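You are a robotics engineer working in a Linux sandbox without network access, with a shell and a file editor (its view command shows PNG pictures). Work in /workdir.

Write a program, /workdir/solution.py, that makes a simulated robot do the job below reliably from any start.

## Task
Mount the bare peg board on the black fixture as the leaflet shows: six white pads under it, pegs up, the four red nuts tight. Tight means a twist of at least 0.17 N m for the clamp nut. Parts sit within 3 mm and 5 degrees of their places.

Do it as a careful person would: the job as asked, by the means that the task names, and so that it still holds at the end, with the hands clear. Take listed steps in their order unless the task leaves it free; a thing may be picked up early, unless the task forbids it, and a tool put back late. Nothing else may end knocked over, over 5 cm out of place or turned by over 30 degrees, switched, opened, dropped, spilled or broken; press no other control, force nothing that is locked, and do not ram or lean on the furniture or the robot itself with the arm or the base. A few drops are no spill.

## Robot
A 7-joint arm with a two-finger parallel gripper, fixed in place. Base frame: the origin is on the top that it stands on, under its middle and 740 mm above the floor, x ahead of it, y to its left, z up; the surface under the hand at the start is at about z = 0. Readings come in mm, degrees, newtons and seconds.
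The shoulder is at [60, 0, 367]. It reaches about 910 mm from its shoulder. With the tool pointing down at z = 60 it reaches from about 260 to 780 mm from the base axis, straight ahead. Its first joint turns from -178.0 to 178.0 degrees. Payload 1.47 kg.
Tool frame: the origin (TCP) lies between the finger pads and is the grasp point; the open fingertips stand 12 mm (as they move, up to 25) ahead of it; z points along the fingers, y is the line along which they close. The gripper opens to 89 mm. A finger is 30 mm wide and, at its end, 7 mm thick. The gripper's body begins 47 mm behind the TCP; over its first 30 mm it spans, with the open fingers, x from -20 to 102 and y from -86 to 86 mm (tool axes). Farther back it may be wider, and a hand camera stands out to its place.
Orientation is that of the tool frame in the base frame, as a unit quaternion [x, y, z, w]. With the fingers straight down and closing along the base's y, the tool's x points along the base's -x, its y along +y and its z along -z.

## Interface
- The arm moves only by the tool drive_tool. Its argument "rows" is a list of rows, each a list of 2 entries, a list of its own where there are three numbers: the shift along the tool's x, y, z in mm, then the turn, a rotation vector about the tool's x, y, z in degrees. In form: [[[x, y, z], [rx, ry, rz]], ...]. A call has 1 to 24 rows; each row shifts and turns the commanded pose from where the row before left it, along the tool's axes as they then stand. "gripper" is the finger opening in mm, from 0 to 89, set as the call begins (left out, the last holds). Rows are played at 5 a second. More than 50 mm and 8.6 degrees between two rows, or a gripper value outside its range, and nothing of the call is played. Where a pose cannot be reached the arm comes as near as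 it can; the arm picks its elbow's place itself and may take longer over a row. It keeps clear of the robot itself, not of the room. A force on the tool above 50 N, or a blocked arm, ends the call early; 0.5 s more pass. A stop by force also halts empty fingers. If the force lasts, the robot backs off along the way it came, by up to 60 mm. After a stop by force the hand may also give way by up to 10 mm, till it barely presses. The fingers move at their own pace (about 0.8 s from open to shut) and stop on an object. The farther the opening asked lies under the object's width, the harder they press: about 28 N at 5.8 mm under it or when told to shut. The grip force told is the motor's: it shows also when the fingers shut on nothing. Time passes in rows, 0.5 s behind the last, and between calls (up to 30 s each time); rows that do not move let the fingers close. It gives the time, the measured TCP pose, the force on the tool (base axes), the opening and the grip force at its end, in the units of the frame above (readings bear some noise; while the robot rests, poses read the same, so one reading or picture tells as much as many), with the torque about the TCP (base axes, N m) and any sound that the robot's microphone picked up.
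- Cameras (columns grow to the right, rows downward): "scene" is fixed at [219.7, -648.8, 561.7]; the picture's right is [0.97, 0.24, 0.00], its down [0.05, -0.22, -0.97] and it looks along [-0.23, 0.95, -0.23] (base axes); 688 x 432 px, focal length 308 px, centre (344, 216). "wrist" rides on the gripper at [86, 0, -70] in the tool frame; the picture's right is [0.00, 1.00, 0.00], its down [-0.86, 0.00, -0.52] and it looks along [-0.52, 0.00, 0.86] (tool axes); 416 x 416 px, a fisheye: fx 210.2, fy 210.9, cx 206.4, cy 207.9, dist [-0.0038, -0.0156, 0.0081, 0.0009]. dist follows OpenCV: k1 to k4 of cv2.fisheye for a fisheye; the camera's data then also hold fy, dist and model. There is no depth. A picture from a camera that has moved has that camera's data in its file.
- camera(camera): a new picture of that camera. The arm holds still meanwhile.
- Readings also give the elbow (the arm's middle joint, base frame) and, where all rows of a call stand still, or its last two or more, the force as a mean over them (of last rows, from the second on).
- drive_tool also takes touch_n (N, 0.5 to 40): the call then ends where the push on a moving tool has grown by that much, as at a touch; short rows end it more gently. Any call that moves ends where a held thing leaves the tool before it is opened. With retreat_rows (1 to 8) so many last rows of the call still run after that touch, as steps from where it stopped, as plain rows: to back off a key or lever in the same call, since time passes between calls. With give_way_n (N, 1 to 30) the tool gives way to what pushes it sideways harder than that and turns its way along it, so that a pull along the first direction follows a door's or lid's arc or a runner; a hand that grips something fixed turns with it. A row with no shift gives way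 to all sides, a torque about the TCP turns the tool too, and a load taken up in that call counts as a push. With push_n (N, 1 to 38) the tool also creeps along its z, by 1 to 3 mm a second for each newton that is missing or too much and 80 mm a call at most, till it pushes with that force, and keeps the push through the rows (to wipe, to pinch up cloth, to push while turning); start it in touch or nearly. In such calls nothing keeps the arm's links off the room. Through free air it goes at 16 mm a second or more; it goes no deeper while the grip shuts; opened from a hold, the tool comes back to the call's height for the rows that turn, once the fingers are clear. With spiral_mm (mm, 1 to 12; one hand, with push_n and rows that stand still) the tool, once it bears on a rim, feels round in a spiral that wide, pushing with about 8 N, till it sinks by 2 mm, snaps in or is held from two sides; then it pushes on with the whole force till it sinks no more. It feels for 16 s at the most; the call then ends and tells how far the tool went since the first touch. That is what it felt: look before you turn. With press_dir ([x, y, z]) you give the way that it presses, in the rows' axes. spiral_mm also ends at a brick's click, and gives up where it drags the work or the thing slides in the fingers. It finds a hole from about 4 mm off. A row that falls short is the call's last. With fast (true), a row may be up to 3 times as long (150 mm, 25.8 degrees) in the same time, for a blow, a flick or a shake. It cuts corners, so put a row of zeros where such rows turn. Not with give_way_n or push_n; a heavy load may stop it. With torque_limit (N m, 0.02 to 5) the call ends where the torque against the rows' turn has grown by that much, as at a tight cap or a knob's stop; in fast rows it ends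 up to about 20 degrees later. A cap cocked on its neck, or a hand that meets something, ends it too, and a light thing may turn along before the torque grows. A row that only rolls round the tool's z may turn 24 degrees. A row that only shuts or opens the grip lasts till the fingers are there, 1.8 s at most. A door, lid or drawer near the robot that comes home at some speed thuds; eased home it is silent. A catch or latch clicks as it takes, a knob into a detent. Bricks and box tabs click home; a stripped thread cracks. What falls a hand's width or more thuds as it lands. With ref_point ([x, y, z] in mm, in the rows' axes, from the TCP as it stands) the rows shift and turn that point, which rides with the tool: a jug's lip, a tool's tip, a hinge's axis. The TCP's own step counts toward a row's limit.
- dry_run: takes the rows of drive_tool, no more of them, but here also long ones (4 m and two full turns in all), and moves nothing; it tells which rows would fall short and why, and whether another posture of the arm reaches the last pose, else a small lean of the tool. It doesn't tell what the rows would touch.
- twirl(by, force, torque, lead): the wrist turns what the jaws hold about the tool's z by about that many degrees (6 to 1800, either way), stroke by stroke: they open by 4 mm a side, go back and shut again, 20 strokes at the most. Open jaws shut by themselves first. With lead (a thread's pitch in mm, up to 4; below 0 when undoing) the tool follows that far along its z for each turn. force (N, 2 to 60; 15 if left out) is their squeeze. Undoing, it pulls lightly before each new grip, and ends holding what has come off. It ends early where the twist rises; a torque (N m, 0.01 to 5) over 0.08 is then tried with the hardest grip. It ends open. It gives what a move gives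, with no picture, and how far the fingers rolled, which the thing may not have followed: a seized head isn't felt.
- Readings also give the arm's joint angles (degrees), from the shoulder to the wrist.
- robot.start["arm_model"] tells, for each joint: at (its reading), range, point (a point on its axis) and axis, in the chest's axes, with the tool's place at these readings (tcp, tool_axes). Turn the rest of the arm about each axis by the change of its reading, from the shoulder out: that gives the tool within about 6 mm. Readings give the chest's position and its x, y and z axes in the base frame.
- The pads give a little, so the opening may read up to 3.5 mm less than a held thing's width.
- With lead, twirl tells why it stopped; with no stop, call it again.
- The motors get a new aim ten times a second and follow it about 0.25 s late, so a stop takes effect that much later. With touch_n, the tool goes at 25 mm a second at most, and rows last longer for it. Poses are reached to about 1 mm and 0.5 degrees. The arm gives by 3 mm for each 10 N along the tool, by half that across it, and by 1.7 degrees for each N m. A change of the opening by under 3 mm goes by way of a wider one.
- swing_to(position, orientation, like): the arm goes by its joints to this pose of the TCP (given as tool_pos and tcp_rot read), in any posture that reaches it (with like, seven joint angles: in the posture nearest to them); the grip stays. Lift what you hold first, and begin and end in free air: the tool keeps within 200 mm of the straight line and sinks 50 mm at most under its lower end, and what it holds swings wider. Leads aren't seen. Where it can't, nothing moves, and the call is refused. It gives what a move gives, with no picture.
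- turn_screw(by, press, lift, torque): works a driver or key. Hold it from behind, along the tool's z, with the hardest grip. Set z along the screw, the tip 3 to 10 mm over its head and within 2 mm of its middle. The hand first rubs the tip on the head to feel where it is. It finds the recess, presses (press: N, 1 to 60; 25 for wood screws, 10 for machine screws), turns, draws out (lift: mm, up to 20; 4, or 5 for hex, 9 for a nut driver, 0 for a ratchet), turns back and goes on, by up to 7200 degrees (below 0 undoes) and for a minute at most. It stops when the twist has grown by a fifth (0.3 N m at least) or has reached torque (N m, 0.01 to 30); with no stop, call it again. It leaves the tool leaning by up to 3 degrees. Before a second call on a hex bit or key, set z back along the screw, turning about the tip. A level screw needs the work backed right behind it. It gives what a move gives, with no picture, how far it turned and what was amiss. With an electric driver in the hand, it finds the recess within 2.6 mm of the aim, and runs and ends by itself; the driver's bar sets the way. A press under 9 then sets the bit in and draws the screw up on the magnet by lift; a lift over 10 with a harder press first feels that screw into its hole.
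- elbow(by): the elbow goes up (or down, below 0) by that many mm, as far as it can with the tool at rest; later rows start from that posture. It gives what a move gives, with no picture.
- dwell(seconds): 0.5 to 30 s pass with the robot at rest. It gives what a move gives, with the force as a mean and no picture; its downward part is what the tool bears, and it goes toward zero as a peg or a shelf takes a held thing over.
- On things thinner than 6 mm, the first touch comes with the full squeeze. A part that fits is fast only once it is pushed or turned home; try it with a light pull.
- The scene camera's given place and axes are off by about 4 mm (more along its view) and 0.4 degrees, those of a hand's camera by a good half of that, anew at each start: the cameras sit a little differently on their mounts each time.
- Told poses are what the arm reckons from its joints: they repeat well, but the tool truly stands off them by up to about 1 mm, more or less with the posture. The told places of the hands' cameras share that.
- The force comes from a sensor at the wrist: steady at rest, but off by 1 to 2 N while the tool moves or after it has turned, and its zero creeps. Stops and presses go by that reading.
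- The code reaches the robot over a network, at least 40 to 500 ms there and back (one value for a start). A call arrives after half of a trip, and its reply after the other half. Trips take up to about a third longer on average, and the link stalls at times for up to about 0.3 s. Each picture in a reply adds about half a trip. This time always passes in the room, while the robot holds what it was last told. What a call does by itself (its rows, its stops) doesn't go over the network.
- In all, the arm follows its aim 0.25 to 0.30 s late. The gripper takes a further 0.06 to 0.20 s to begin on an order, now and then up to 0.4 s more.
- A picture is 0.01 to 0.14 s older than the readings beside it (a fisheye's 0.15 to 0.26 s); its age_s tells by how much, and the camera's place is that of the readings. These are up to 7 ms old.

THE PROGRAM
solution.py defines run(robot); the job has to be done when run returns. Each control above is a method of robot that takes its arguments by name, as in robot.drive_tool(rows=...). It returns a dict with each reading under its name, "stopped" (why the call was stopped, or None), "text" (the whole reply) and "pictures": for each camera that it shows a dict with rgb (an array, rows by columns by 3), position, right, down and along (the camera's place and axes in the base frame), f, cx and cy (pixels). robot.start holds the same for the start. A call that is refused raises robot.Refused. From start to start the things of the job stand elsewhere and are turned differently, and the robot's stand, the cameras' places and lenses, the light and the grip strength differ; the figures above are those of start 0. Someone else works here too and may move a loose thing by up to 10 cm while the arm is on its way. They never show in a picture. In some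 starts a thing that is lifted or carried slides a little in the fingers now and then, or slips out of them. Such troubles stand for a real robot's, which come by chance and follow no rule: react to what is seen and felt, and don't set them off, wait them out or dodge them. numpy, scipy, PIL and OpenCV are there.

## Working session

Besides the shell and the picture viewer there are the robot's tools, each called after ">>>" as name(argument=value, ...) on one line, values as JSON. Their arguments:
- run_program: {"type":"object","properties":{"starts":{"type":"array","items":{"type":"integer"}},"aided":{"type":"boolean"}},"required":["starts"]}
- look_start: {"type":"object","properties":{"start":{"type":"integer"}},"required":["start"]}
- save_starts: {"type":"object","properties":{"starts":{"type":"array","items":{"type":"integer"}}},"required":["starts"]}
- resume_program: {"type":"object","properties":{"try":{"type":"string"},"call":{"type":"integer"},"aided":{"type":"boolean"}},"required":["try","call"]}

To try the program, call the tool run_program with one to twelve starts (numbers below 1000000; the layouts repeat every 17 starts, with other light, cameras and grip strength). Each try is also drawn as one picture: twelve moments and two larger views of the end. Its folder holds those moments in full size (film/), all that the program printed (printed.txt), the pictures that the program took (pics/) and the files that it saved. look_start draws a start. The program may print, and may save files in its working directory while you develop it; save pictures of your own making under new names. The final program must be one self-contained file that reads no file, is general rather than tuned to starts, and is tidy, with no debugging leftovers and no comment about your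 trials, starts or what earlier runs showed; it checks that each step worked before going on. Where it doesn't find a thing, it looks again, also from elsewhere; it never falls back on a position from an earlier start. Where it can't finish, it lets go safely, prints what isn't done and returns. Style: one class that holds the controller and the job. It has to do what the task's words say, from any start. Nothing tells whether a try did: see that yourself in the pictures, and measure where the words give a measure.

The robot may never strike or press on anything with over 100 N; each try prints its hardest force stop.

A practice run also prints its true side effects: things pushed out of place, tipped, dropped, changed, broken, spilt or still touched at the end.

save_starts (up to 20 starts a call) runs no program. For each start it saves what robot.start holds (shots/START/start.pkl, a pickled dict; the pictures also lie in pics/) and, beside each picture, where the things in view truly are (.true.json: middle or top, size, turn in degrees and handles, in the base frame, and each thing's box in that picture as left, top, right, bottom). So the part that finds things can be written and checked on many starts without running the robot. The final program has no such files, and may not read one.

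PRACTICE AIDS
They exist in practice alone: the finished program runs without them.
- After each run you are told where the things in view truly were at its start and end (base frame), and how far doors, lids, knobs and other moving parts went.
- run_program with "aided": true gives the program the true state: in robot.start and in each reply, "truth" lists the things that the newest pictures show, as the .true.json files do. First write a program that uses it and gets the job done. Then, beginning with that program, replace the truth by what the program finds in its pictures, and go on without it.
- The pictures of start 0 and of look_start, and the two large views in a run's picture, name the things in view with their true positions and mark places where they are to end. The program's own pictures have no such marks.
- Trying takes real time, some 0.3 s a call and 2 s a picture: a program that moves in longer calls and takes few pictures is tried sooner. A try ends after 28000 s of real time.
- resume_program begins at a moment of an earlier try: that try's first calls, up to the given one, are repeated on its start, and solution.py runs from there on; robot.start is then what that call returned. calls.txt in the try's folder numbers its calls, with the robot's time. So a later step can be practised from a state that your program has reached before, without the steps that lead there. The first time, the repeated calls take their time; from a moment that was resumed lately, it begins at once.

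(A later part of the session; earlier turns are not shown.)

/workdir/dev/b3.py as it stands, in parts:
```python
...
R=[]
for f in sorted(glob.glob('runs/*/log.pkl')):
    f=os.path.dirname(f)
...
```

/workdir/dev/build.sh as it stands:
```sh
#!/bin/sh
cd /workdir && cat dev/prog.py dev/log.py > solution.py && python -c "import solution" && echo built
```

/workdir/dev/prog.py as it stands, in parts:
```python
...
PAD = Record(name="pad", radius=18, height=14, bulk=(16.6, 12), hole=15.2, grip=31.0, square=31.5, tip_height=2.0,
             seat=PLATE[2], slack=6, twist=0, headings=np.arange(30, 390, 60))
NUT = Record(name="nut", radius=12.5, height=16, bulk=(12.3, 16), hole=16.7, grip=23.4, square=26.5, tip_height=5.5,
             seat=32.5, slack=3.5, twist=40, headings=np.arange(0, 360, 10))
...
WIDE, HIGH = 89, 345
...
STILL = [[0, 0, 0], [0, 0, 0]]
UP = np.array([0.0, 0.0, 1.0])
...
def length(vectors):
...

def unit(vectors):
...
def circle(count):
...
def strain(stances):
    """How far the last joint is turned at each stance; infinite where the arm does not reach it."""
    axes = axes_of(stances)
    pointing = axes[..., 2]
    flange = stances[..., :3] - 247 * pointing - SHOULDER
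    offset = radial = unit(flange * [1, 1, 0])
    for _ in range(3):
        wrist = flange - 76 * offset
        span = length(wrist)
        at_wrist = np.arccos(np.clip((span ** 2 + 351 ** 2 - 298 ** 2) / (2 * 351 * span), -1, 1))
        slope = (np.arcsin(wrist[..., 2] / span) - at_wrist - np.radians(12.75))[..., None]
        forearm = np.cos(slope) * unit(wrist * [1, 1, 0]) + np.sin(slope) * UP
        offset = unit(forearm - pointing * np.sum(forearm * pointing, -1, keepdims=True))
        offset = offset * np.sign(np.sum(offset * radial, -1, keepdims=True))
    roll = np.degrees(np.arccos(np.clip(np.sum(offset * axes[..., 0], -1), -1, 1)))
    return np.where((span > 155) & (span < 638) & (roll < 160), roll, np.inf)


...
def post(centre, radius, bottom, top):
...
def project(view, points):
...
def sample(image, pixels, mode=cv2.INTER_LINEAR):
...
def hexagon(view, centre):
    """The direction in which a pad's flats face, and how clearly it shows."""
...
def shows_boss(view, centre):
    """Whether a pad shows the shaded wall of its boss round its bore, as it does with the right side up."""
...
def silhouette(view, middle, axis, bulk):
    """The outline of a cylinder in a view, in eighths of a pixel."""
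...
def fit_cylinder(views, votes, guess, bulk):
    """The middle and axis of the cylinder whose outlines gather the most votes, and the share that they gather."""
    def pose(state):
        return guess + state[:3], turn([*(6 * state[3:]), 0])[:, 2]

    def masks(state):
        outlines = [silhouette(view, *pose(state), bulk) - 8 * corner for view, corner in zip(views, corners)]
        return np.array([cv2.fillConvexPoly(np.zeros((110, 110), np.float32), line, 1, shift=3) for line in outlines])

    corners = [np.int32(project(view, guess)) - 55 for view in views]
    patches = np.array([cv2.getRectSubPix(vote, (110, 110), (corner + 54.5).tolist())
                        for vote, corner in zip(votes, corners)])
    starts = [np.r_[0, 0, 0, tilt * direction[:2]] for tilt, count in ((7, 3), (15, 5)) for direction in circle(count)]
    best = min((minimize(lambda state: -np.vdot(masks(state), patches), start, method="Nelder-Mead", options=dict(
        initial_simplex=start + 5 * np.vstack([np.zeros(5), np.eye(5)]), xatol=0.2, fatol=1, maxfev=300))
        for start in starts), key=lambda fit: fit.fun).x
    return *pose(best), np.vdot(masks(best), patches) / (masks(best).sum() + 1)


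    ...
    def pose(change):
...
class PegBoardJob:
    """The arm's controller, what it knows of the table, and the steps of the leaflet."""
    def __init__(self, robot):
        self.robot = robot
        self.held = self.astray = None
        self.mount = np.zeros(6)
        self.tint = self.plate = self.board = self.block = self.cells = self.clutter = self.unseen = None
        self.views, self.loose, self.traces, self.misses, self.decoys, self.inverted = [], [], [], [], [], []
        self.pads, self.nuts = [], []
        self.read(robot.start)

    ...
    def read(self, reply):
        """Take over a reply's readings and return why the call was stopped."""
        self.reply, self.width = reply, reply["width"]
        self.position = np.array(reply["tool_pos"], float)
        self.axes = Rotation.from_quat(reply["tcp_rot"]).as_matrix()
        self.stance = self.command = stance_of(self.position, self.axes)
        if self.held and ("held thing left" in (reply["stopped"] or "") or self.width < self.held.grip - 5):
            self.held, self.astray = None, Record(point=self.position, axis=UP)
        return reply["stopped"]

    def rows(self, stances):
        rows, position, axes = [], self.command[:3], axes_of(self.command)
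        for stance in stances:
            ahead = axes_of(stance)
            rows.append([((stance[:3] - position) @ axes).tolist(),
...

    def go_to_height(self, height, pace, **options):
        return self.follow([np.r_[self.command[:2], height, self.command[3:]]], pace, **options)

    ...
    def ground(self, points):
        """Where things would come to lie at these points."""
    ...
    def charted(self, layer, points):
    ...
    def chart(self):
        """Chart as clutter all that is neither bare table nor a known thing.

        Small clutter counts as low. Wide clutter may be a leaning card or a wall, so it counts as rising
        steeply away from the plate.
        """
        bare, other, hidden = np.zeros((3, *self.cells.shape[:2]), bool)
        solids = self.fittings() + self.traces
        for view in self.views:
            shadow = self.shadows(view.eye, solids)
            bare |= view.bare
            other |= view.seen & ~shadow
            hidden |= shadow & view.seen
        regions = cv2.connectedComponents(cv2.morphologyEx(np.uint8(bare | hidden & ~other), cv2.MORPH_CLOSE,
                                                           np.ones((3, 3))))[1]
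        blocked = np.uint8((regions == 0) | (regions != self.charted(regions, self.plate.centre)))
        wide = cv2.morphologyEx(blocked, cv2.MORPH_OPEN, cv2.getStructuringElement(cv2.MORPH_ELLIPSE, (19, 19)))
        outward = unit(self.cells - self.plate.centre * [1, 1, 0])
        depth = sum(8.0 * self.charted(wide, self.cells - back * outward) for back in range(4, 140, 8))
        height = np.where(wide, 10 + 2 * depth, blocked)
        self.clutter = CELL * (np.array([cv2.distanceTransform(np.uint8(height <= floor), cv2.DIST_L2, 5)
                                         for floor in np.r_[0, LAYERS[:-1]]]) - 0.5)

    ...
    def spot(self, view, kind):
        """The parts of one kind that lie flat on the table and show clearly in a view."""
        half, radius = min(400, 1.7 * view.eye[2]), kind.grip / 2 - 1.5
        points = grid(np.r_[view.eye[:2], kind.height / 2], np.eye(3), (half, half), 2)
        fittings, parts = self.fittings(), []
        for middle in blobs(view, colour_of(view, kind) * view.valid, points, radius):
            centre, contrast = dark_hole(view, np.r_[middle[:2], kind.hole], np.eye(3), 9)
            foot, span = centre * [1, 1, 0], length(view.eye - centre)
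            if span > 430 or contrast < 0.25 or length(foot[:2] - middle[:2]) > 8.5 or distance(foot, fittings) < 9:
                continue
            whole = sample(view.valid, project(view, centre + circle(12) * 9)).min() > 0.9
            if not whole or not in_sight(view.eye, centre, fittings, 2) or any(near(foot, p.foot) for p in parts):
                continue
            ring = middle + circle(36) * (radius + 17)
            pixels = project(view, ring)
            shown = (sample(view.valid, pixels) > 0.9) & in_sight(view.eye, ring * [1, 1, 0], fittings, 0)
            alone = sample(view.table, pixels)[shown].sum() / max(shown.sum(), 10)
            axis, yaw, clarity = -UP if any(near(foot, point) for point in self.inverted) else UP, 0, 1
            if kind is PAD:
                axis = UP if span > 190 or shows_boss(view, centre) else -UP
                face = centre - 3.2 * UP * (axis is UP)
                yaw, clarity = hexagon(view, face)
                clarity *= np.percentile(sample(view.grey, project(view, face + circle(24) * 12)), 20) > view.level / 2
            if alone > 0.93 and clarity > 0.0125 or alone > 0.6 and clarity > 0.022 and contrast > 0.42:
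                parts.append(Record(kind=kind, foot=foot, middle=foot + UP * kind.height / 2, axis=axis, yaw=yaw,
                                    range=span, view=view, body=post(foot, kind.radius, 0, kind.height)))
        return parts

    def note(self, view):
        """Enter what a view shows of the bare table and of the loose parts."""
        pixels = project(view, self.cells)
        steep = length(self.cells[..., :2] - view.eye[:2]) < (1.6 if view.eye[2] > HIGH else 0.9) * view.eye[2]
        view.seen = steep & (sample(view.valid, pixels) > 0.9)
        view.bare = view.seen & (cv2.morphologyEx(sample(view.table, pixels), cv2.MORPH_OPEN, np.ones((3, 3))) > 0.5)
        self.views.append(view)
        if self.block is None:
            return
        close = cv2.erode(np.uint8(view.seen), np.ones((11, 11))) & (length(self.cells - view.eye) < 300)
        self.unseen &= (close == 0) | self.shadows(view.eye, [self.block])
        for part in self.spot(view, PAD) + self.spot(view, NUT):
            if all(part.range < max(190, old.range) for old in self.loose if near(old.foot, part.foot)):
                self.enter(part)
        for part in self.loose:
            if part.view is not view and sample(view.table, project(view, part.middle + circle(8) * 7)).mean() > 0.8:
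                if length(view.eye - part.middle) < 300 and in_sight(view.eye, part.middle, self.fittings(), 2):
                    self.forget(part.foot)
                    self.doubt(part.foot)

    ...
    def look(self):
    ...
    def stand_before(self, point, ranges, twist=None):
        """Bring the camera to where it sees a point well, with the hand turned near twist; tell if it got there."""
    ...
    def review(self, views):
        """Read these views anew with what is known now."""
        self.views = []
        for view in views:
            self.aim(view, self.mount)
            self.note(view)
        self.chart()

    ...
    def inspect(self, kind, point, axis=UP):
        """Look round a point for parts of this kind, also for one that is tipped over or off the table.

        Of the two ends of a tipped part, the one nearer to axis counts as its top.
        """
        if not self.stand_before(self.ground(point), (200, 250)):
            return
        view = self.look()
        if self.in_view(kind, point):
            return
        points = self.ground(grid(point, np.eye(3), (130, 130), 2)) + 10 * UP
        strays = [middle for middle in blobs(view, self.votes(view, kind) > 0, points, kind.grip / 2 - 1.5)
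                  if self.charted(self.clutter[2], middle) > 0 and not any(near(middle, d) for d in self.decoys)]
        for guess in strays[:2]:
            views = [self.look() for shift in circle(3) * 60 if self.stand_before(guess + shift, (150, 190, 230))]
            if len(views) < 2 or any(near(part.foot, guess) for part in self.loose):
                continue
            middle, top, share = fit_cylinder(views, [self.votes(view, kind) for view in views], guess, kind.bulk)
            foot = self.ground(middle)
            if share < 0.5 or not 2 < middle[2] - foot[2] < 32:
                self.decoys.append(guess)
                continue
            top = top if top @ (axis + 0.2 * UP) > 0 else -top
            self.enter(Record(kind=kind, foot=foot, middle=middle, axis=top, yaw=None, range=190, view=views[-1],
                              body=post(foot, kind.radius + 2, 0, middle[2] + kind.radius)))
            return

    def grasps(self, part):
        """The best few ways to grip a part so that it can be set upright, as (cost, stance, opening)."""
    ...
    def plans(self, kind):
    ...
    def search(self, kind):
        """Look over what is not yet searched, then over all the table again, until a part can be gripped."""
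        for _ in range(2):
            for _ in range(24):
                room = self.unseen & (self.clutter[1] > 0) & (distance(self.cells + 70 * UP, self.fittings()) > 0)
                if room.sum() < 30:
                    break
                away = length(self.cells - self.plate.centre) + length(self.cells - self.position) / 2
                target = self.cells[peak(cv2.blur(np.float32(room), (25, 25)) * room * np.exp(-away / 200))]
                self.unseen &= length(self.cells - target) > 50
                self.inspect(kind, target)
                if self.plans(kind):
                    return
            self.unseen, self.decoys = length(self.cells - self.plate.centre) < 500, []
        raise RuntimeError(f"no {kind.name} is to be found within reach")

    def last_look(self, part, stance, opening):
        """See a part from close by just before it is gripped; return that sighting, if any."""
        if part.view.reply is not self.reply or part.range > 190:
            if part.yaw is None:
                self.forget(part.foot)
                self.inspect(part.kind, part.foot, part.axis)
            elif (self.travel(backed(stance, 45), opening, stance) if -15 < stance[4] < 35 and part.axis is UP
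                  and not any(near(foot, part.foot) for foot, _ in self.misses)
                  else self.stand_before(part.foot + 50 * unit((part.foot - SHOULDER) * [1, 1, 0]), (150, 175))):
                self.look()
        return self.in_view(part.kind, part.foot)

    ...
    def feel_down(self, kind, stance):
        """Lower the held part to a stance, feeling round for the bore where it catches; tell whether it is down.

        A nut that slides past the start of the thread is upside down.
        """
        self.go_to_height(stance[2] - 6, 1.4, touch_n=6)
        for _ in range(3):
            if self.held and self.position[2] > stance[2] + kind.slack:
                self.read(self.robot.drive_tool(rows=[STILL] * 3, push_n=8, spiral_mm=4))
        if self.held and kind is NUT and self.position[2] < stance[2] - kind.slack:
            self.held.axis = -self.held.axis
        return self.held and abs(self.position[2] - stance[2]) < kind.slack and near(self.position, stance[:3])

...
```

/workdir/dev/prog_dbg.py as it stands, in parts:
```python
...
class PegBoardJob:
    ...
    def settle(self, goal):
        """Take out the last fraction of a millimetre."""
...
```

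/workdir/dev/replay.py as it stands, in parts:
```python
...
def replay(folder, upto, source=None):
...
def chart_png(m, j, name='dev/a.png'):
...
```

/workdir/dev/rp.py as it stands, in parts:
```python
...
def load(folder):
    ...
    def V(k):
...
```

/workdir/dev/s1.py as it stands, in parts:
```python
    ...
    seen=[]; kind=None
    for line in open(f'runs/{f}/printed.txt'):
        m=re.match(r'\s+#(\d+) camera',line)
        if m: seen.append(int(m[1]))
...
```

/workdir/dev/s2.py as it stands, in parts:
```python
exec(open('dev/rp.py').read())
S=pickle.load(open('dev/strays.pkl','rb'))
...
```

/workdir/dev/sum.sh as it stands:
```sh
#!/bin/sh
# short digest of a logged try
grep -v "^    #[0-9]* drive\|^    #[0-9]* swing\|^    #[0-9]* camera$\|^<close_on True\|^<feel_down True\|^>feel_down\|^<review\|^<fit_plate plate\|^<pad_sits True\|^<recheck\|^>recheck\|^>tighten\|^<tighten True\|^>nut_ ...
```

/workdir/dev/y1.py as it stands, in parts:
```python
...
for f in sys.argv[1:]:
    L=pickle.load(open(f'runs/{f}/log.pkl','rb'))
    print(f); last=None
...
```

View /workdir/dev/a.png

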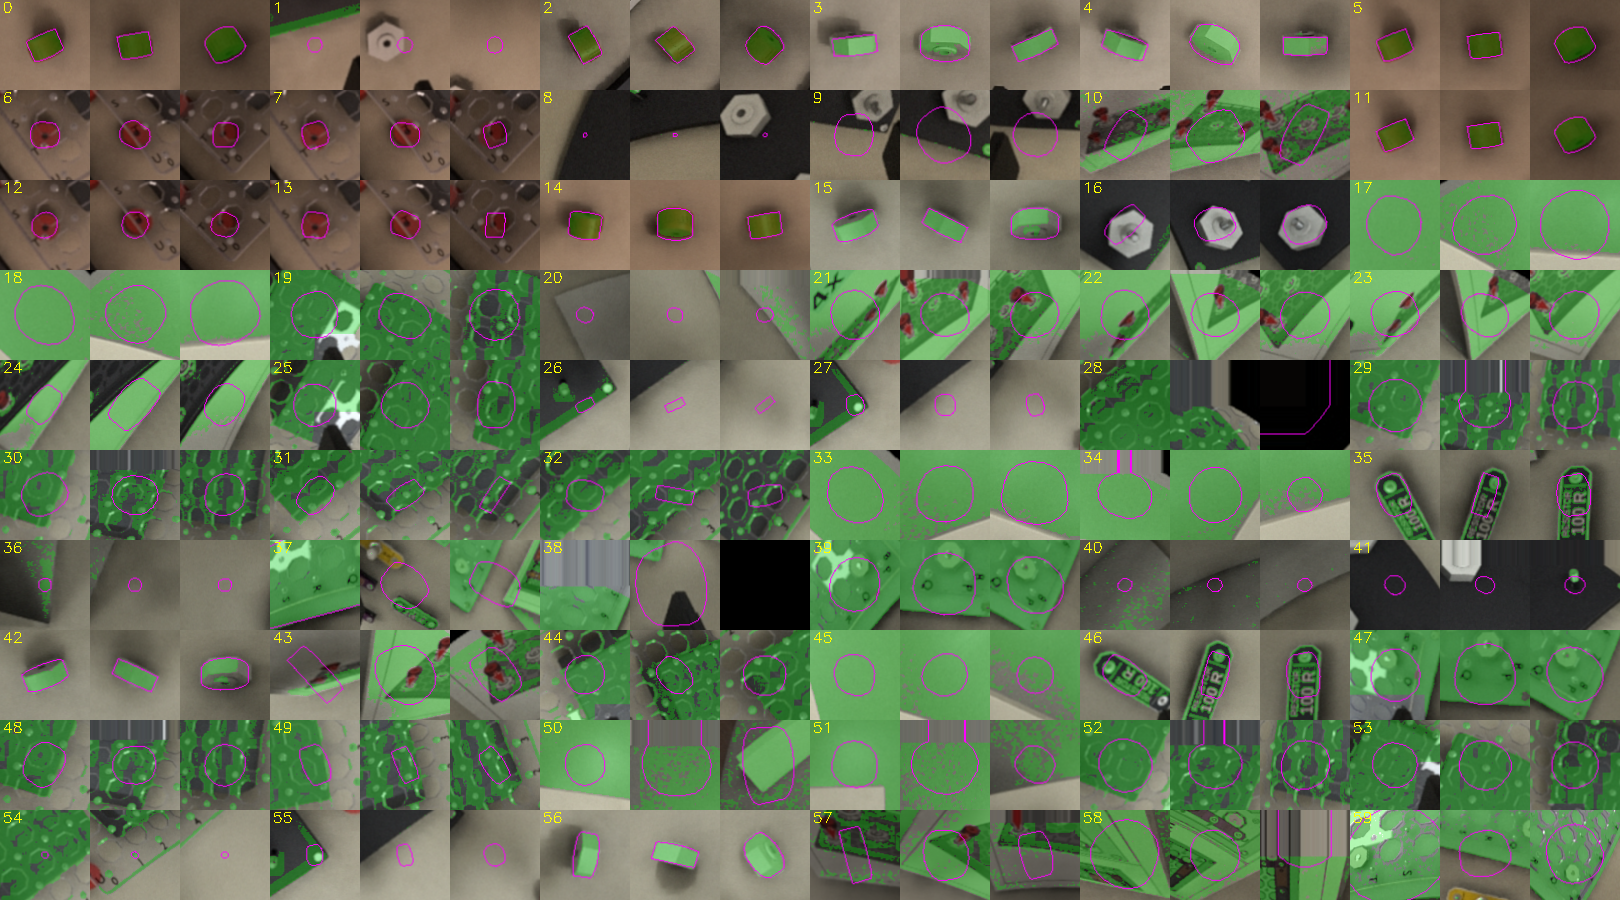

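```bash
cd /workdir && rm dev/strays.pkl; for s in 25 26 21; do echo == $s; sh dev/sum.sh runs/020_start$s 170 | grep -v "twirl\|held_slide\|nut_is_down\|locate_board" | head -75; done
```

```text
== 25
>unwind
>thread_on pad (28, 0)
<look view n(175,392) p(469,429) n(522,399) p(452,165) p(384,113) n(384,172)
>close_on pad@[384.3 113.    0. ] [384.3 113.   26.7  24.9   0.    0. ] 45.0
>thread_on pad (-28, 0)
<look view n(175,392) p(469,429) n(522,399) n(384,172) p(452,165)
>close_on pad@[452.2 165.4   0. ] [452.2 165.4  26.7  78.3   0.    0. ] 45.0
<close_on False 
>inspect pad [452.3 164.5   0. ] [0. 0. 1.]
<look view n(175,392) p(469,429) n(522,399) n(384,172) p(441,83)
<look view n(175,392) p(469,429) n(522,399) n(384,172) p(442,83)
>close_on pad@[441.5  82.8   0. ] [441.5  82.8  26.7  21.9   0.    0. ] 45.0
<look view n(175,392) p(469,429) n(522,399) n(384,172) p(155,466)
>thread_on pad (84, 56)
<look view n(175,392) n(384,172) p(155,466) p(469,429) n(522,400)
>close_on pad@[468.6 428.9   0. ] [468.6 428.9  26.7 339.    0.    0. ] 45.0
>thread_on pad (-84, -56)
<look view n(175,392) n(384,172) n(522,400) p(155,466)
>close_on pad@[155.5 465.7   0. ] [155.5 465.7  26.7 138.3   0.    0. ] 45.0
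>thread_on pad (-84, 56)
>search pad
>inspect pad [377.9 127.    0. ]
<look view n(175,392) n(522,400) n(384,172)
>inspect pad [185.9 159.    0. ]
<look view n(175,392) n(522,400) n(384,172)
>inspect pad [157.9 363.    0. ]
<look view n(522,400) n(384,172) p(116,392) p(93,262) n(175,392)
<look view n(522,400) n(384,172) p(116,392) p(93,262) n(175,392)
<look view n(522,400) n(384,172) p(116,392) p(93,262) n(175,392)
<look view n(522,400) n(384,172) p(116,392) p(93,262) n(174,392)
  fit_cylinder [259.9 485.   10. ] -> [313.8 493.9 -26.7] [   8.    4. -100.] 0.91
<look view n(522,400) n(384,172) p(93,262) p(116,392) n(175,392)
>close_on pad@[116.4 391.8   0. ] [116.4 391.8  26.7  77.8   0.    0. ] 45.0
>thread_on pad (84, -56)
<look view n(522,400) n(384,172) p(93,262) n(175,392)
>close_on pad@[ 93.1 261.9   0. ] [ 93.1 261.9  26.7 113.9   0.    0. ] 45.0
<look view n(522,400) n(384,172) n(175,392)
>grip_board board [410.5 289.4  26. ] [-0.  0.  0.] 0.00
<grip_board True 
>set_board board [410.5 289.4  26. ] [-0.  0.  0.] 0.00
<board_sits True 
>thread_on nut (84, 56)
<look view n(522,400) n(384,172) n(175,392)
>close_on nut@[174.6 391.8   0. ] [174.6 391.8  30.4  75.    0.    0. ] 37.4
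>thread_on nut (-84, -56)
<look view n(522,400) n(384,172)
>close_on nut@[384.  172.1   0. ] [384.  172.1  30.4  75.    0.    0. ] 37.4
>thread_on nut (-84, 56)
<look view n(522,400)
>close_on nut@[522.5 399.5   0. ] [522.5 399.5  30.4  75.    0.    0. ] 37.4
>thread_on nut (84, -56)
>search nut
>inspect nut [645.9 343.    0. ]
<look view n(622,360)
>close_on nut@[621.7 359.9   0. ] [621.7 359.9  30.4  90.    0.    0. ] 37.4
<board_sits True 
The board is mounted and its four nuts are tight.
>leave
real seconds 1186
== 26
>unwind
>thread_on pad (28, 0)
<look view n(273,318) n(489,441) n(459,391) p(247,400) p(296,150) p(393,160) n(190,251) p(482,126)
>close_on pad@[482.2 125.5   0. ] [482.2 125.5  26.7  39.7   0.    0. ] 45.0
>thread_on pad (-28, 0)
<look view n(273,318) n(489,441) n(459,391) p(247,400) p(296,150) n(190,251) p(394,160)
>close_on pad@[393.5 160.    0. ] [393.5 160.   26.7  42.9   0.    0. ] 45.0
<look view n(273,318) n(489,441) n(459,391) p(247,400) p(296,150) n(190,251)
>thread_on pad (84, 56)
<look view n(273,318) n(489,441) n(459,391) p(247,400) n(190,251) p(297,150)
>close_on pad@[296.5 150.2   0. ] [296.5 150.2  26.7  22.3   0.    0. ] 45.0
>thread_on pad (-84, -56)
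<look view n(273,318) n(489,441) n(459,391) n(190,251) p(247,400)
>close_on pad@[247.4 400.4   0. ] [247.4 400.4  26.7  38.2   0.    0. ] 45.0
>thread_on pad (-84, 56)
>search pad
>inspect pad [274.3  79.6   0. ]
<look view n(273,318) n(489,441) n(459,391) n(190,251) p(185,39)
<look view n(273,318) n(489,441) n(459,391) n(190,251) p(185,39)
>close_on pad@[185.4  38.7   0. ] [185.9  38.9  30.5  12.7 -22.    0. ] 45.0
>set_aside
>inspect pad [350.3  91.6   0. ] [-0.  0.  1.]
<look view n(273,318) n(489,441) n(459,391) n(190,251) p(350,91)
>close_on pad@[350.3  91.2   0. ] [350.3  91.2  26.7  13.3   0.    0. ] 45.0
>thread_on pad (84, -56)
>search pad
>inspect pad [366.3 171.6   0. ]
<look view n(273,318) n(489,441) n(459,391) n(190,251)
>inspect pad [314.3  23.6   0. ]
<look view n(273,318) n(489,441) n(459,391) n(190,251)
>inspect pad [142.3 271.6   0. ]
<look view n(273,318) n(489,441) n(459,391) p(74,253) p(-37,390) n(190,252)
<look view n(273,318) n(489,441) n(459,391) p(74,253) p(-37,390) n(190,252)
>inspect pad [-37.4 390.4   0. ] [0. 0. 1.]
<look view n(273,318) n(489,441) n(459,391) p(74,253) n(190,252)
>unwind
<look view n(273,318) n(489,441) n(459,391) p(74,253) n(190,252)
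<look view n(273,318) n(489,441) n(459,391) p(74,253) n(190,252)
<look view n(273,318) n(489,441) n(459,391) p(74,253) n(190,252)
  fit_cylinder [-89.4 496.4  10. ] -> [-93.8 523.5  67.9] [ -5. -31.  95.] 0.88
<look view n(273,318) n(489,441) n(459,391) p(74,253) n(190,252)
<look view n(273,318) n(489,441) n(459,391) p(74,253) n(190,252)
<look view n(273,318) n(489,441) n(459,391) p(74,253) n(190,252)
  fit_cylinder [-153.4  280.4   10. ] -> [-146.3  310.8  100.4] [32. 27. 91.] 0.57
>unwind
<look view n(273,318) n(489,441) n(459,391) n(190,252) p(74,253)
>close_on pad@[ 74.2 253.    0. ] [ 74.  253.4  30.5 119.1 -22.    0. ] 45.0
>set_aside
>inspect pad [ 70.3 311.6   0. ] [0. 0. 1.]
<look view n(273,318) n(489,441) n(459,391) n(190,252) p(70,311)
<look view n(273,318) n(489,441) n(459,391) n(190,252) p(70,312)
>close_on pad@[ 70.5 312.    0. ] [ 70.5 312.   26.7 119.6   0.    0. ] 45.0
<look view n(273,318) n(489,441) n(459,391) n(190,252)
>unwind
>grip_board board [410.7 289.8  26. ] [0. 0. 0.] 0.00
<grip_board True 
>set_board board [410.7 289.8  26. ] [0. 0. 0.] 0.00
<board_sits True 
>thread_on nut (84, 56)
<look view n(489,441) n(459,391) n(191,251) n(274,318)
>close_on nut@[190.8 251.5   0. ] [190.8 251.5  30.4  60.    0.    0. ] 37.4
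>thread_on nut (-84, -56)
<look view n(459,391) n(274,318) n(489,441)
>close_on nut@[489.1 440.7   0. ] [489.1 440.7  30.4 330.    0.    0. ] 37.4
>thread_on nut (-84, 56)
<look view n(459,391) n(273,318)
>close_on nut@[273.1 318.5   0. ] [273.1 318.5  30.4   0.    0.    0. ] 37.4
>thread_on nut (84, -56)
<look view n(459,391)
>close_on nut@[459.  391.5   0. ] [459.  391.3  29.5  90.   12.    0. ] 37.4
>set_aside
>inspect nut [450.3 431.6   0. ] [-0. -0.  1.]
<look view n(450,431)
>close_on nut@[450.  431.4   0. ] [450.  431.4  30.4  30.    0.    0. ] 37.4
<board_sits True 
== 21
>thread_on pad (28, 0)
<look view p(363,-120) n(56,-459) p(143,-171) n(376,-173) p(364,-497) p(361,-316) n(320,-202) n(233,-193) p(77,-292)
>close_on pad@[  77.4 -292.1    0. ] [  77.4 -292.1   26.7  292.3    0.     0. ] 45.0
>thread_on pad (-28, 0)
<look view n(56,-459) p(143,-171) p(364,-497) p(361,-316) n(320,-202) n(233,-193) p(364,-120) n(376,-174)
>close_on pad@[ 364.  -120.2    0. ] [ 364.  -120.2   26.7  342.8    0.     0. ] 45.0
<look view n(56,-459) p(143,-171) p(364,-497) p(361,-316) n(320,-202) n(233,-193) n(376,-174)
>thread_on pad (84, 56)
<look view n(56,-459) p(143,-171) p(364,-497) n(233,-193) n(376,-174) p(361,-316) n(320,-202)
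>close_on pad@[ 361.  -316.3    0. ] [ 361.  -316.3   26.7  164.3    0.     0. ] 45.0
>thread_on pad (-84, -56)
<look view n(56,-459) p(143,-171) n(233,-193) n(376,-174) n(320,-202) p(364,-497)
>close_on pad@[ 364.  -496.7    0. ] [ 364.  -496.7   26.7  159.2    0.     0. ] 45.0
>thread_on pad (-84, 56)
<look view n(56,-459) n(376,-174) n(320,-202) p(56,-195) p(143,-171) n(233,-193)
>close_on pad@[ 143.1 -170.8    0. ] [ 143.1 -170.9   29.3  281.1  -12.     0. ] 45.0
>set_aside
>inspect pad [  61.9 -310.3    0. ] [ 0. -0.  1.]
<look view n(56,-459) n(376,-174) n(320,-202) p(56,-195) n(233,-193) p(62,-311)
>close_on pad@[  61.8 -311.2    0. ] [  61.8 -311.2   26.7  255.     0.     0. ] 45.0
>thread_on pad (84, -56)
<look view n(56,-459) n(376,-174) n(320,-202) n(233,-193) p(56,-196)
>close_on pad@[  55.8 -195.7    0. ] [  55.8 -195.8   29.3  294.5  -12.     0. ] 45.0
>set_aside
>inspect pad [  61.9 -310.3    0. ] [-0. -0.  1.]
<look view n(56,-459) n(376,-174) n(320,-202) n(233,-193) p(62,-310)
>close_on pad@[  62.  -310.3    0. ] [  62.  -310.3   26.7  296.2    0.     0. ] 45.0
<look view n(56,-459) n(376,-174) n(320,-202) n(233,-193)
>grip_board board [ 240.8 -410.1   26. ] [-90.   0.   0.] 0.00
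<grip_board True 
>set_board board [ 240.8 -410.1   26. ] [-90.   0.   0.] 0.00
<board_sits True 
>thread_on nut (84, 56)
<look view n(56,-459) n(376,-174) n(233,-193) n(320,-202)
>close_on nut@[ 232.8 -193.3    0. ] [ 232.8 -193.3   30.4  315.     0.     0. ] 37.4
>thread_on nut (-84, -56)
<look view n(376,-174) n(320,-202) n(56,-460)
>close_on nut@[  56.2 -459.7    0. ] [  56.2 -459.7   30.4  270.     0.     0. ] 37.4
>thread_on nut (-84, 56)
<look view n(320,-202) n(376,-173)
>close_on nut@[ 319.9 -202.     0. ] [ 319.9 -202.    30.4  315.     0.     0. ] 37.4
>thread_on nut (84, -56)
<look view n(376,-174)
>close_on nut@[ 375.9 -173.7    0. ] [ 375.9 -173.7   30.4  330.     0.     0. ] 37.4
<board_sits True 
The board is mounted and its four nuts are tight.
>leave
real seconds 1140
```

```bash
cd /workdir && grep -n -B1 "p(-37,390)" runs/020_start26/printed.txt | cut -c1-100; cat > dev/f1.py <<'E'
exec(open('dev/rp.py').read())
import prog
src=open('dev/prog.py').read().replace("range=span, view=view,","range=span, view=view, stats=(alone,clarity,contrast,shown.sum()),")
import types; m=types.ModuleType('m'); exec(src,m.__dict__)
R=[];tiles=[]
for f in sorted(glob.glob('runs/*/log.pkl')):
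    f=os.path.dirname(f)
    try: j,L,cams,V=load(f)
    except Exception as x: print(f,x); continue
    for k in cams[:110]:
        v=V(k)
        if not v.truth: continue
        for p in m.PegBoardJob.spot(j,v,m.PAD):
            d=min([length(np.array(t['centre'][:2])-p.foot[:2]) for t in v.truth if 'pad' in t['name']] or [999])
            R.append((d<6,p.stats,p.range,f[5:],k,p.foot))
            if d>=6:
                print(R[-1],d); tiles.append(cv2.resize(cv2.getRectSubPix(v.rgb,(80,80),tuple(project(v,p.foot+10*UP))),None,fx=3,fy=3))
pickle.dump(R,open('dev/f1.pkl','wb'))
cv2.imwrite('dev/a.png',np.uint8(np.hstack(tiles[:8]))[...,::-1])
E
time python3 dev/f1.py
```

```text
173-    #162 camera
174:<look view n(273,318) n(489,441) n(459,391) p(74,253) p(-37,390) n(190,252)
--
177-    #166 camera
178:<look view n(273,318) n(489,441) n(459,391) p(74,253) p(-37,390) n(190,252)
(np.False_, (np.float64(0.9629629629629629), np.float64(0.014645946335517634), np.float32(0.28616074), np.int64(27)), np.float64(346.096410440257), '014_start15', 328, array([ 61.77, 395.66,   0.  ])) 264.02088835134776
(np.False_, (np.float64(0.8653157552083334), np.float64(0.025297254279414483), np.float32(0.47170255), np.int64(36)), np.float64(218.98816483544152), '014_start15', 343, array([ 70.55, 356.76,   0.  ])) 244.4307384919157
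(np.False_, (np.float64(0.87841796875), np.float64(0.02671096070245033), np.float32(0.4723634), np.int64(36)), np.float64(218.2869636722584), '014_start15', 375, array([ 70.56, 356.92,   0.  ])) 244.45645045474947
(np.False_, (np.float64(0.9985795454545454), np.float64(0.013756761102631746), np.float32(0.41787493), np.int64(22)), np.float64(222.21492603416743), '020_start21', 62, array([410.45,  36.53,   0.  ])) 163.56236773724194
(np.False_, (np.float64(1.0), np.float64(0.019539792694234975), np.float32(0.4516036), np.int64(22)), np.float64(277.63804814229434), '020_start26', 162, array([-37.14, 390.22,   0.  ])) 176.58271150827267
real	0m55.447s
user	0m55.250s
sys	0m0.552s
```

View /workdir/dev/a.png

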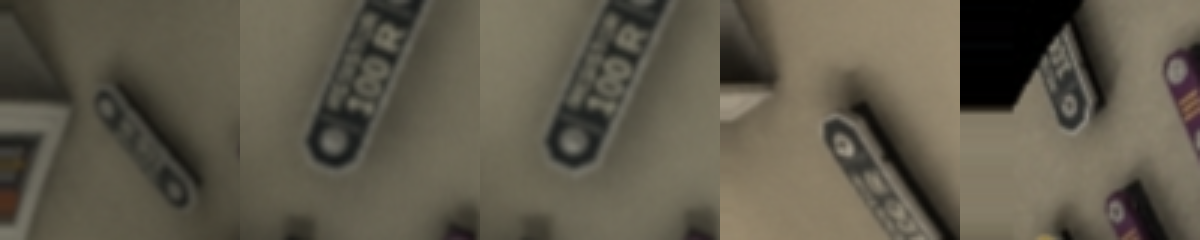

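```bash
cd /workdir && sed -i 's|stats=(alone,clarity,contrast,shown.sum()),|stats=(alone,clarity,contrast,np.percentile(sample(view.grey, project(view, face + circle(24) * 11)), 25)/np.median(sample(view.grey,pixels)[shown])),|' dev/f1.py && python3 dev/f1.py >/dev/null; python3 - <<'E'
import pickle,numpy as np
R=pickle.load(open('/workdir/dev/f1.pkl','rb'))
print(len(R))
for r in sorted(R,key=lambda r:r[1][3])[:30]: print(r[0],np.round(r[1],3),round(r[2]),r[3],r[4],r[5].round())
E
```

```text
564
False [1.    0.02  0.452 0.631] 278 020_start26 162 [-37. 390.   0.]
False [0.999 0.014 0.418 0.643] 222 020_start21 62 [410.  37.   0.]
False [0.878 0.027 0.472 0.759] 218 014_start15 375 [ 71. 357.   0.]
False [0.865 0.025 0.472 0.763] 219 014_start15 343 [ 71. 357.   0.]
True [1.    0.024 0.635 0.806] 156 020_start17 130 [192. 151.   0.]
True [1.    0.052 0.737 0.839] 158 020_start26 85 [296. 150.   0.]
True [1.    0.048 0.658 0.844] 153 014_start15 87 [365. 278.   0.]
True [1.    0.044 0.666 0.848] 153 015_start15 96 [365. 278.   0.]
True [1.    0.046 0.677 0.853] 162 018_start16 49 [402. 145.   0.]
True [1.    0.046 0.705 0.862] 150 014_start15 259 [474.  63.   0.]
True [1.    0.045 0.674 0.866] 151 014_start15 298 [474.  63.   0.]
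True [1.    0.04  0.572 0.868] 142 015_start1 173 [471. 112.   0.]
True [1.    0.046 0.698 0.87 ] 144 017_start3 49 [424. 140.   0.]
True [1.    0.054 0.749 0.87 ] 154 020_start13 66 [334. 199.   0.]
True [1.    0.032 0.702 0.874] 153 020_start21 118 [ 143. -171.    0.]
False [0.963 0.015 0.286 0.875] 346 014_start15 328 [ 62. 396.   0.]
True [1.    0.039 0.684 0.877] 161 018_start16 163 [347. 108.   0.]
True [1.    0.037 0.695 0.879] 145 014_start15 206 [474.  62.   0.]
True [1.    0.055 0.689 0.88 ] 155 018_start13 64 [334. 199.   0.]
True [1.    0.05  0.66  0.884] 169 016_start2 150 [287. 156.   0.]
True [0.998 0.048 0.713 0.886] 155 020_start17 49 [312. 146.   0.]
True [1.    0.047 0.816 0.886] 139 015_start1 60 [590. 112.   0.]
True [1.    0.037 0.693 0.887] 145 014_start15 179 [475.  63.   0.]
True [1.    0.037 0.701 0.887] 145 014_start15 152 [474.  63.   0.]
True [1.    0.034 0.622 0.89 ] 160 018_start16 102 [277.  41.   0.]
True [1.    0.041 0.719 0.892] 145 014_start15 107 [675.  82.   0.]
True [1.    0.053 0.771 0.895] 159 018_start7 82 [339. 210.   0.]
True [1.    0.045 0.72  0.904] 150 020_start25 49 [384. 113.   0.]
True [1.    0.04  0.701 0.905] 162 018_start16 119 [365.  48.   0.]
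True [1.    0.039 0.656 0.909] 153 015_start15 61 [381.  70.   0.]
```

```bash
cd /workdir && cp dev/prog.py dev/prog_v4.py && python3 - <<'E'
p='/workdir/dev/prog.py'; s=open(p).read()
def rep(a,b,n=1):
    global s
    assert s.count(a)==n,(a,s.count(a)); s=s.replace(a,b)
# strain
rep('''    """How far the last joint is turned at each stance; infinite where the arm does not reach it."""''',
    '''    """How far the last joint is turned at each stance, counted heavier near its stop; infinite out of reach."""''')
rep('''np.where((span > 155) & (span < 638) & (roll < 160), roll, np.inf)''',
    '''np.where((span > 155) & (span < 638) & (roll < 170), roll + 20 * np.maximum(roll - 158, 0), np.inf)''')
# halo
rep('''    """The middle and axis of the cylinder whose outlines gather the most votes, and the share that they gather."""''',
    '''    """The middle and axis of the cylinder whose outlines gather the most votes, and how well it stands out."""''')
rep('''    def masks(state):
        outlines = [silhouette(view, *pose(state), bulk) - 8 * corner for view, corner in zip(views, corners)]
''','''    def masks(state, growth=0):
        size = np.add(bulk, (growth, 2 * growth))
        outlines = [silhouette(view, *pose(state), size) - 8 * corner for view, corner in zip(views, corners)]
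''')
rep('''    return *pose(best), np.vdot(masks(best), patches) / (masks(best).sum() + 1)
''','''    inside, halo = masks(best), masks(best, 12) - masks(best, 4)
    return *pose(best), np.vdot(inside, patches) / (inside.sum() + 1) - 3.5 * halo[patches > 0].sum() / (halo.sum() + 1)
''')
rep("if share < 0.5 or not 2 <","if share < 0.12 or not 2 <")
rep("middle, top, share = fit_cylinder","middle, top, score = fit_cylinder"); rep("if share < 0.12","if score < 0.12")
# state
rep('''        self.mount = np.zeros(6)
        self.tint = self.plate = self.board = self.block = self.cells = self.clutter = self.unseen = None
''','''        self.mount, self.knocks = np.zeros(6), 0
        self.tint = self.plate = self.board = self.block = None
        self.cells = self.walls = self.clutter = self.unseen = None
''')
rep('''            self.held, self.astray = None, Record(point=self.position, axis=UP)
        return reply["stopped"]
''','''            self.held, self.astray = None, Record(point=self.position, axis=UP)
        if "passed its limit" in (reply["stopped"] or ""):
            self.knocks += 1
            if self.knocks == 2:
                raise RuntimeError("the hand keeps meeting something unseen")
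        return reply["stopped"]
''')
rep('''    def go_to_height(self''','''    def settle(self):
        """Make the present pose the commanded one."""
        self.read(self.robot.swing_to(position=self.reply["tool_pos"], orientation=self.reply["tcp_rot"],
                                      like=self.reply["joint angles"]))

    def go_to_height(self''')
rep('''                self.read(self.robot.drive_tool(rows=[STILL] * 3, push_n=8, spiral_mm=4))
''','''                if not self.read(self.robot.drive_tool(rows=[STILL] * 3, push_n=8, spiral_mm=4)):
                    self.settle()
''')
# chart
rep('''        Small clutter counts as low. Wide clutter may be a leaning card or a wall, so it counts as rising
        steeply away from the plate.
''','''        Small clutter counts as low. Wide clutter may be a leaning card or a wall, so it counts as rising
        steeply away from the plate, and views that later show the table beneath it do not clear it.
''')
rep('''        wide = cv2.morphologyEx(blocked, cv2.MORPH_OPEN, cv2.getStructuringElement(cv2.MORPH_ELLIPSE, (19, 19)))
        outward = unit(self.cells - self.plate.centre * [1, 1, 0])
        depth = sum(8.0 * self.charted(wide, self.cells - back * outward) for back in range(4, 140, 8))
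        height = np.where(wide, 10 + 2 * depth, blocked)
''','''        if self.walls is None:
            wide = cv2.morphologyEx(blocked, cv2.MORPH_OPEN, cv2.getStructuringElement(cv2.MORPH_ELLIPSE, (19, 19)))
            outward = unit(self.cells - self.plate.centre * [1, 1, 0])
            depth = sum(8.0 * self.charted(wide, self.cells - back * outward) for back in range(4, 140, 8))
            self.walls = wide * (10 + 2 * depth)
        height = np.maximum(self.walls, blocked)
''')
rep('''        self.views = []
        for view in views:''','''        self.views, self.walls = [], None
        for view in views:''')
rep('''        steep = length(self.cells[..., :2] - view.eye[:2]) < (1.6 if view.eye[2] > HIGH else 0.9) * view.eye[2]
        view.seen = steep & (sample(view.valid, pixels) > 0.9)
        view.bare = view.seen & (cv2.morphologyEx(sample(view.table, pixels), cv2.MORPH_OPEN, np.ones((3, 3))) > 0.5)
''','''        slant = length(self.cells[..., :2] - view.eye[:2]) / view.eye[2]
        table = sample(view.table, pixels) * ((slant < 0.8) | (sample(view.pale, pixels) < 0.025))
        view.seen = (slant < (1.6 if view.eye[2] > HIGH else 0.9)) & (sample(view.valid, pixels) > 0.9)
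        view.bare = view.seen & (cv2.morphologyEx(table, cv2.MORPH_OPEN, np.ones((3, 3))) > 0.5)
''')
# spot
rep('''            if kind is PAD:
                axis = UP if span > 190 or shows_boss(view, centre) else -UP
                face = centre - 3.2 * UP * (axis is UP)
                yaw, clarity = hexagon(view, face)
                clarity *= np.percentile(sample(view.grey, project(view, face + circle(24) * 12)), 20) > view.level / 2
''','''            close = span < 190 and length((view.eye - centre)[:2]) > 35
            if kind is PAD and alone:
                axis = -UP if close and not shows_boss(view, centre) else UP
                face = centre - 3.2 * UP * (axis is UP)
                yaw, clarity = hexagon(view, face)
                white = np.percentile(sample(view.grey, project(view, face + circle(24) * 11)), 25)
                clarity *= white > 0.72 * np.median(sample(view.grey, pixels)[shown])
''')
rep("range=span, view=view, body=post","range=span, close=close, view=view, body=post")
rep('''yaw=None, range=190, view=views[-1],
                              body=post(''','''yaw=None, range=190, close=True,
                              view=views[-1], body=post(''')
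rep("or part.range > 190:","or not part.close:")
rep("if self.charted(self.clutter[2], middle) > 0 and not any","if self.charted(self.clutter[1], middle) > 15 and not any")
# search
rep('''        """Look over what is not yet searched, then over all the table again, until a part can be gripped."""
        for _ in range(2):
            for _ in range(24):
                room = self.unseen & (self.clutter[1] > 0) &''','''        """Look over what is not yet searched, then closely over all the table, until a part can be gripped."""
        for closely in (False, True):
            for _ in range(24):
                room = self.unseen & (self.clutter[1] > 15) &''')
rep('''                self.inspect(kind, target)
                if self.plans(kind):
                    return
            self.unseen, self.decoys = length(self.cells - self.plate.centre) < 500, []
''','''                if closely:
                    self.inspect(kind, target)
                elif self.stand_before(self.ground(target), (200, 250)):
                    self.look()
                if self.plans(kind):
                    return
            self.unseen, self.decoys = length(self.cells - self.plate.centre) < 450, []
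''')
open(p,'w').write(s)
E
cat > dev/w1.py <<'E'
import sys,glob,os; sys.path.insert(0,'dev')
from replay import *
import cv2,prog
from prog import *
fs=sys.argv[1:]; ims=[]
for f in fs:
    L=pickle.load(open(f'runs/{f}/log.pkl','rb'))
    txt=open(f'runs/{f}/printed.txt').read(); head=txt.split('>thread_on')[0]
    import re; upto=max(int(x) for x in re.findall(r'#(\d+) camera',head))
    m,old,L=replay('runs/'+f,upto)
    j=PegBoardJob(Record(start=L[0][2])); j.__dict__.update({k:v for k,v in old.__dict__.items() if k not in('loose','traces','walls')}); 
    j.unseen=length(j.cells-j.plate.centre)<420
    j.review(list(old.views)); chart_png(prog,j); im=cv2.resize(cv2.imread('dev/a.png'),None,fx=0.5,fy=0.5); cv2.putText(im,f,(5,390),0,0.6,(0,255,255)); ims.append(im)
    seen={}
    for e in L[:upto+1]:
        if e[0]=='camera':
            for t in e[2]['truth']:
                if 'pad' in t['name'] or 'nut' in t['name']: seen[tuple(t['centre'])]=t
    print(f,'found',len(j.loose),'old',len(old.loose),'true',len(seen))
    keep=j.loose; parts=[]
    for c,t in seen.items():
        kind=PAD if 'pad' in t['name'] else NUT; foot=np.array([c[0]+.7,c[1]-.5,0])
        parts.append(Record(kind=kind,foot=foot,middle=foot+UP*kind.height/2,axis=UP,yaw=t['yaw'],body=post(foot,kind.radius,0,kind.height)))
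    j.loose=parts; j.traces+=[p.body for p in parts]; j.chart()
    for p in parts:
        if p.kind is NUT: j.loose=[q for q in parts if q.kind is NUT]; b=j.board; j.board=None
        else: j.loose=parts
        g=j.grasps(p)
        if not g or g[0][1][4]: print('   ',p.kind.name,p.foot,g[0][1] if g else 'NO GRASP')
        if p.kind is NUT: j.board=b
while len(ims)%4: ims.append(ims[0]*0)
cv2.imwrite(f'dev/w_{fs[0]}.png',np.vstack([np.hstack(ims[k:k+4]) for k in range(0,len(ims),4)]))
E
(python3 dev/w1.py 020_start17 020_start13 020_start21 020_start22 020_start25 020_start26 > dev/w1a.txt 2>&1 &  python3 dev/w1.py 018_start10 018_start16 018_start7 018_start2 017_start3 016_start6 015_start1 015_start15 > dev/w1b.txt 2>&1; wait); cat dev/w1a.txt dev/w1b.txt
```

```text
020_start17 found 7 old 7 true 10
    pad [191.7 150.5   0. ] [191.8 150.5  29.3 367.  -12.    0. ]
020_start13 found 8 old 8 true 10
    pad [237.7  14.5   0. ] [237.8  14.4  29.3 315.  -12.    0. ]
020_start21 found 9 old 9 true 10
    pad [ 142.7 -170.5    0. ] [ 142.7 -170.6   29.3  282.   -12.     0. ]
    pad [  55.7 -195.5    0. ] [  55.7 -195.6   29.3  295.   -12.     0. ]
020_start22 found 9 old 9 true 10
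020_start25 found 6 old 6 true 10
020_start26 found 8 old 8 true 10
    pad [185.7  38.5   0. ] [186.2  38.6  30.5  13.  -22.    0. ]
    pad [ 74.7 252.5   0. ] [ 74.5 252.9  30.5 479.  -22.    0. ]
    nut [459.7 390.5   0. ] [459.7 389.9  30.7 270.  -22.    0. ]
018_start10 found 10 old 10 true 10
    pad [577.7 133.5   0. ] [577.6 134.   30.5 457.  -22.    0. ]
    nut [692.7 325.5   0. ] [692.6 325.4  29.5  30.   12.    0. ]
    nut [793.7 359.5   0. ] [788.9 356.7  30.6  30.   42.    0. ]
018_start16 found 8 old 8 true 10
    pad [275.7  40.5   0. ] [275.8  40.5  29.3 358.  -12.    0. ]
    pad [173.7  82.5   0. ] [174.2  82.3  30.5 -24.  -22.    0. ]
018_start7 found 10 old 10 true 10
    nut [723.7 322.5   0. ] [723.6 322.4  29.5  30.   12.    0. ]
Traceback (most recent call last):
  File "/workdir/dev/w1.py", line 10, in <module>
    m,old,L=replay('runs/'+f,upto)
            ~~~~~~^^^^^^^^^^^^^^^^
  File "/workdir/dev/replay.py", line 21, in replay
    try: j.run()
         ~~~~~^^
  File "prog", line 415, in run
  File "prog", line 1111, in mount_pads
  File "prog", line 1080, in thread_on
  File "prog", line 1045, in fetch
  File "prog", line 880, in inspect
  File "prog", line 752, in stand_before
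  File "prog", line 752, in <genexpr>
  File "prog", line 503, in travel
  File "prog", line 482, in rehearse
  File "/workdir/dev/replay.py", line 16, in call
    assert L[s.n][0] == name, (s.n, name, L[s.n][0])
           ^^^^^^^^^^^^^^^^^
AssertionError: (48, 'dry_run', 'drive_tool')
```

```bash
cd /workdir && (python3 dev/w1.py 018_start10 018_start16 018_start7 017_start3 > dev/w1b.txt 2>&1 & python3 dev/w1.py 015_start1 015_start15 > dev/w1c.txt 2>&1; wait); tail -n 8 dev/w1b.txt dev/w1c.txt
```

```text
==> dev/w1b.txt <==
    nut [793.7 359.5   0. ] [788.9 356.7  30.6  30.   42.    0. ]
018_start16 found 8 old 8 true 10
    pad [275.7  40.5   0. ] [275.8  40.5  29.3 358.  -12.    0. ]
    pad [173.7  82.5   0. ] [174.2  82.3  30.5 -24.  -22.    0. ]
018_start7 found 10 old 10 true 10
    nut [723.7 322.5   0. ] [723.6 322.4  29.5  30.   12.    0. ]
017_start3 found 8 old 8 true 10
    pad [123.7 229.5   0. ] [126.6 232.8  30.6  49.  -40.    0. ]

==> dev/w1c.txt <==
015_start1 found 9 old 9 true 10
    nut [587.7 389.5   0. ] [587.7 388.9  30.7  90.   22.    0. ]
015_start15 found 8 old 8 true 10
```

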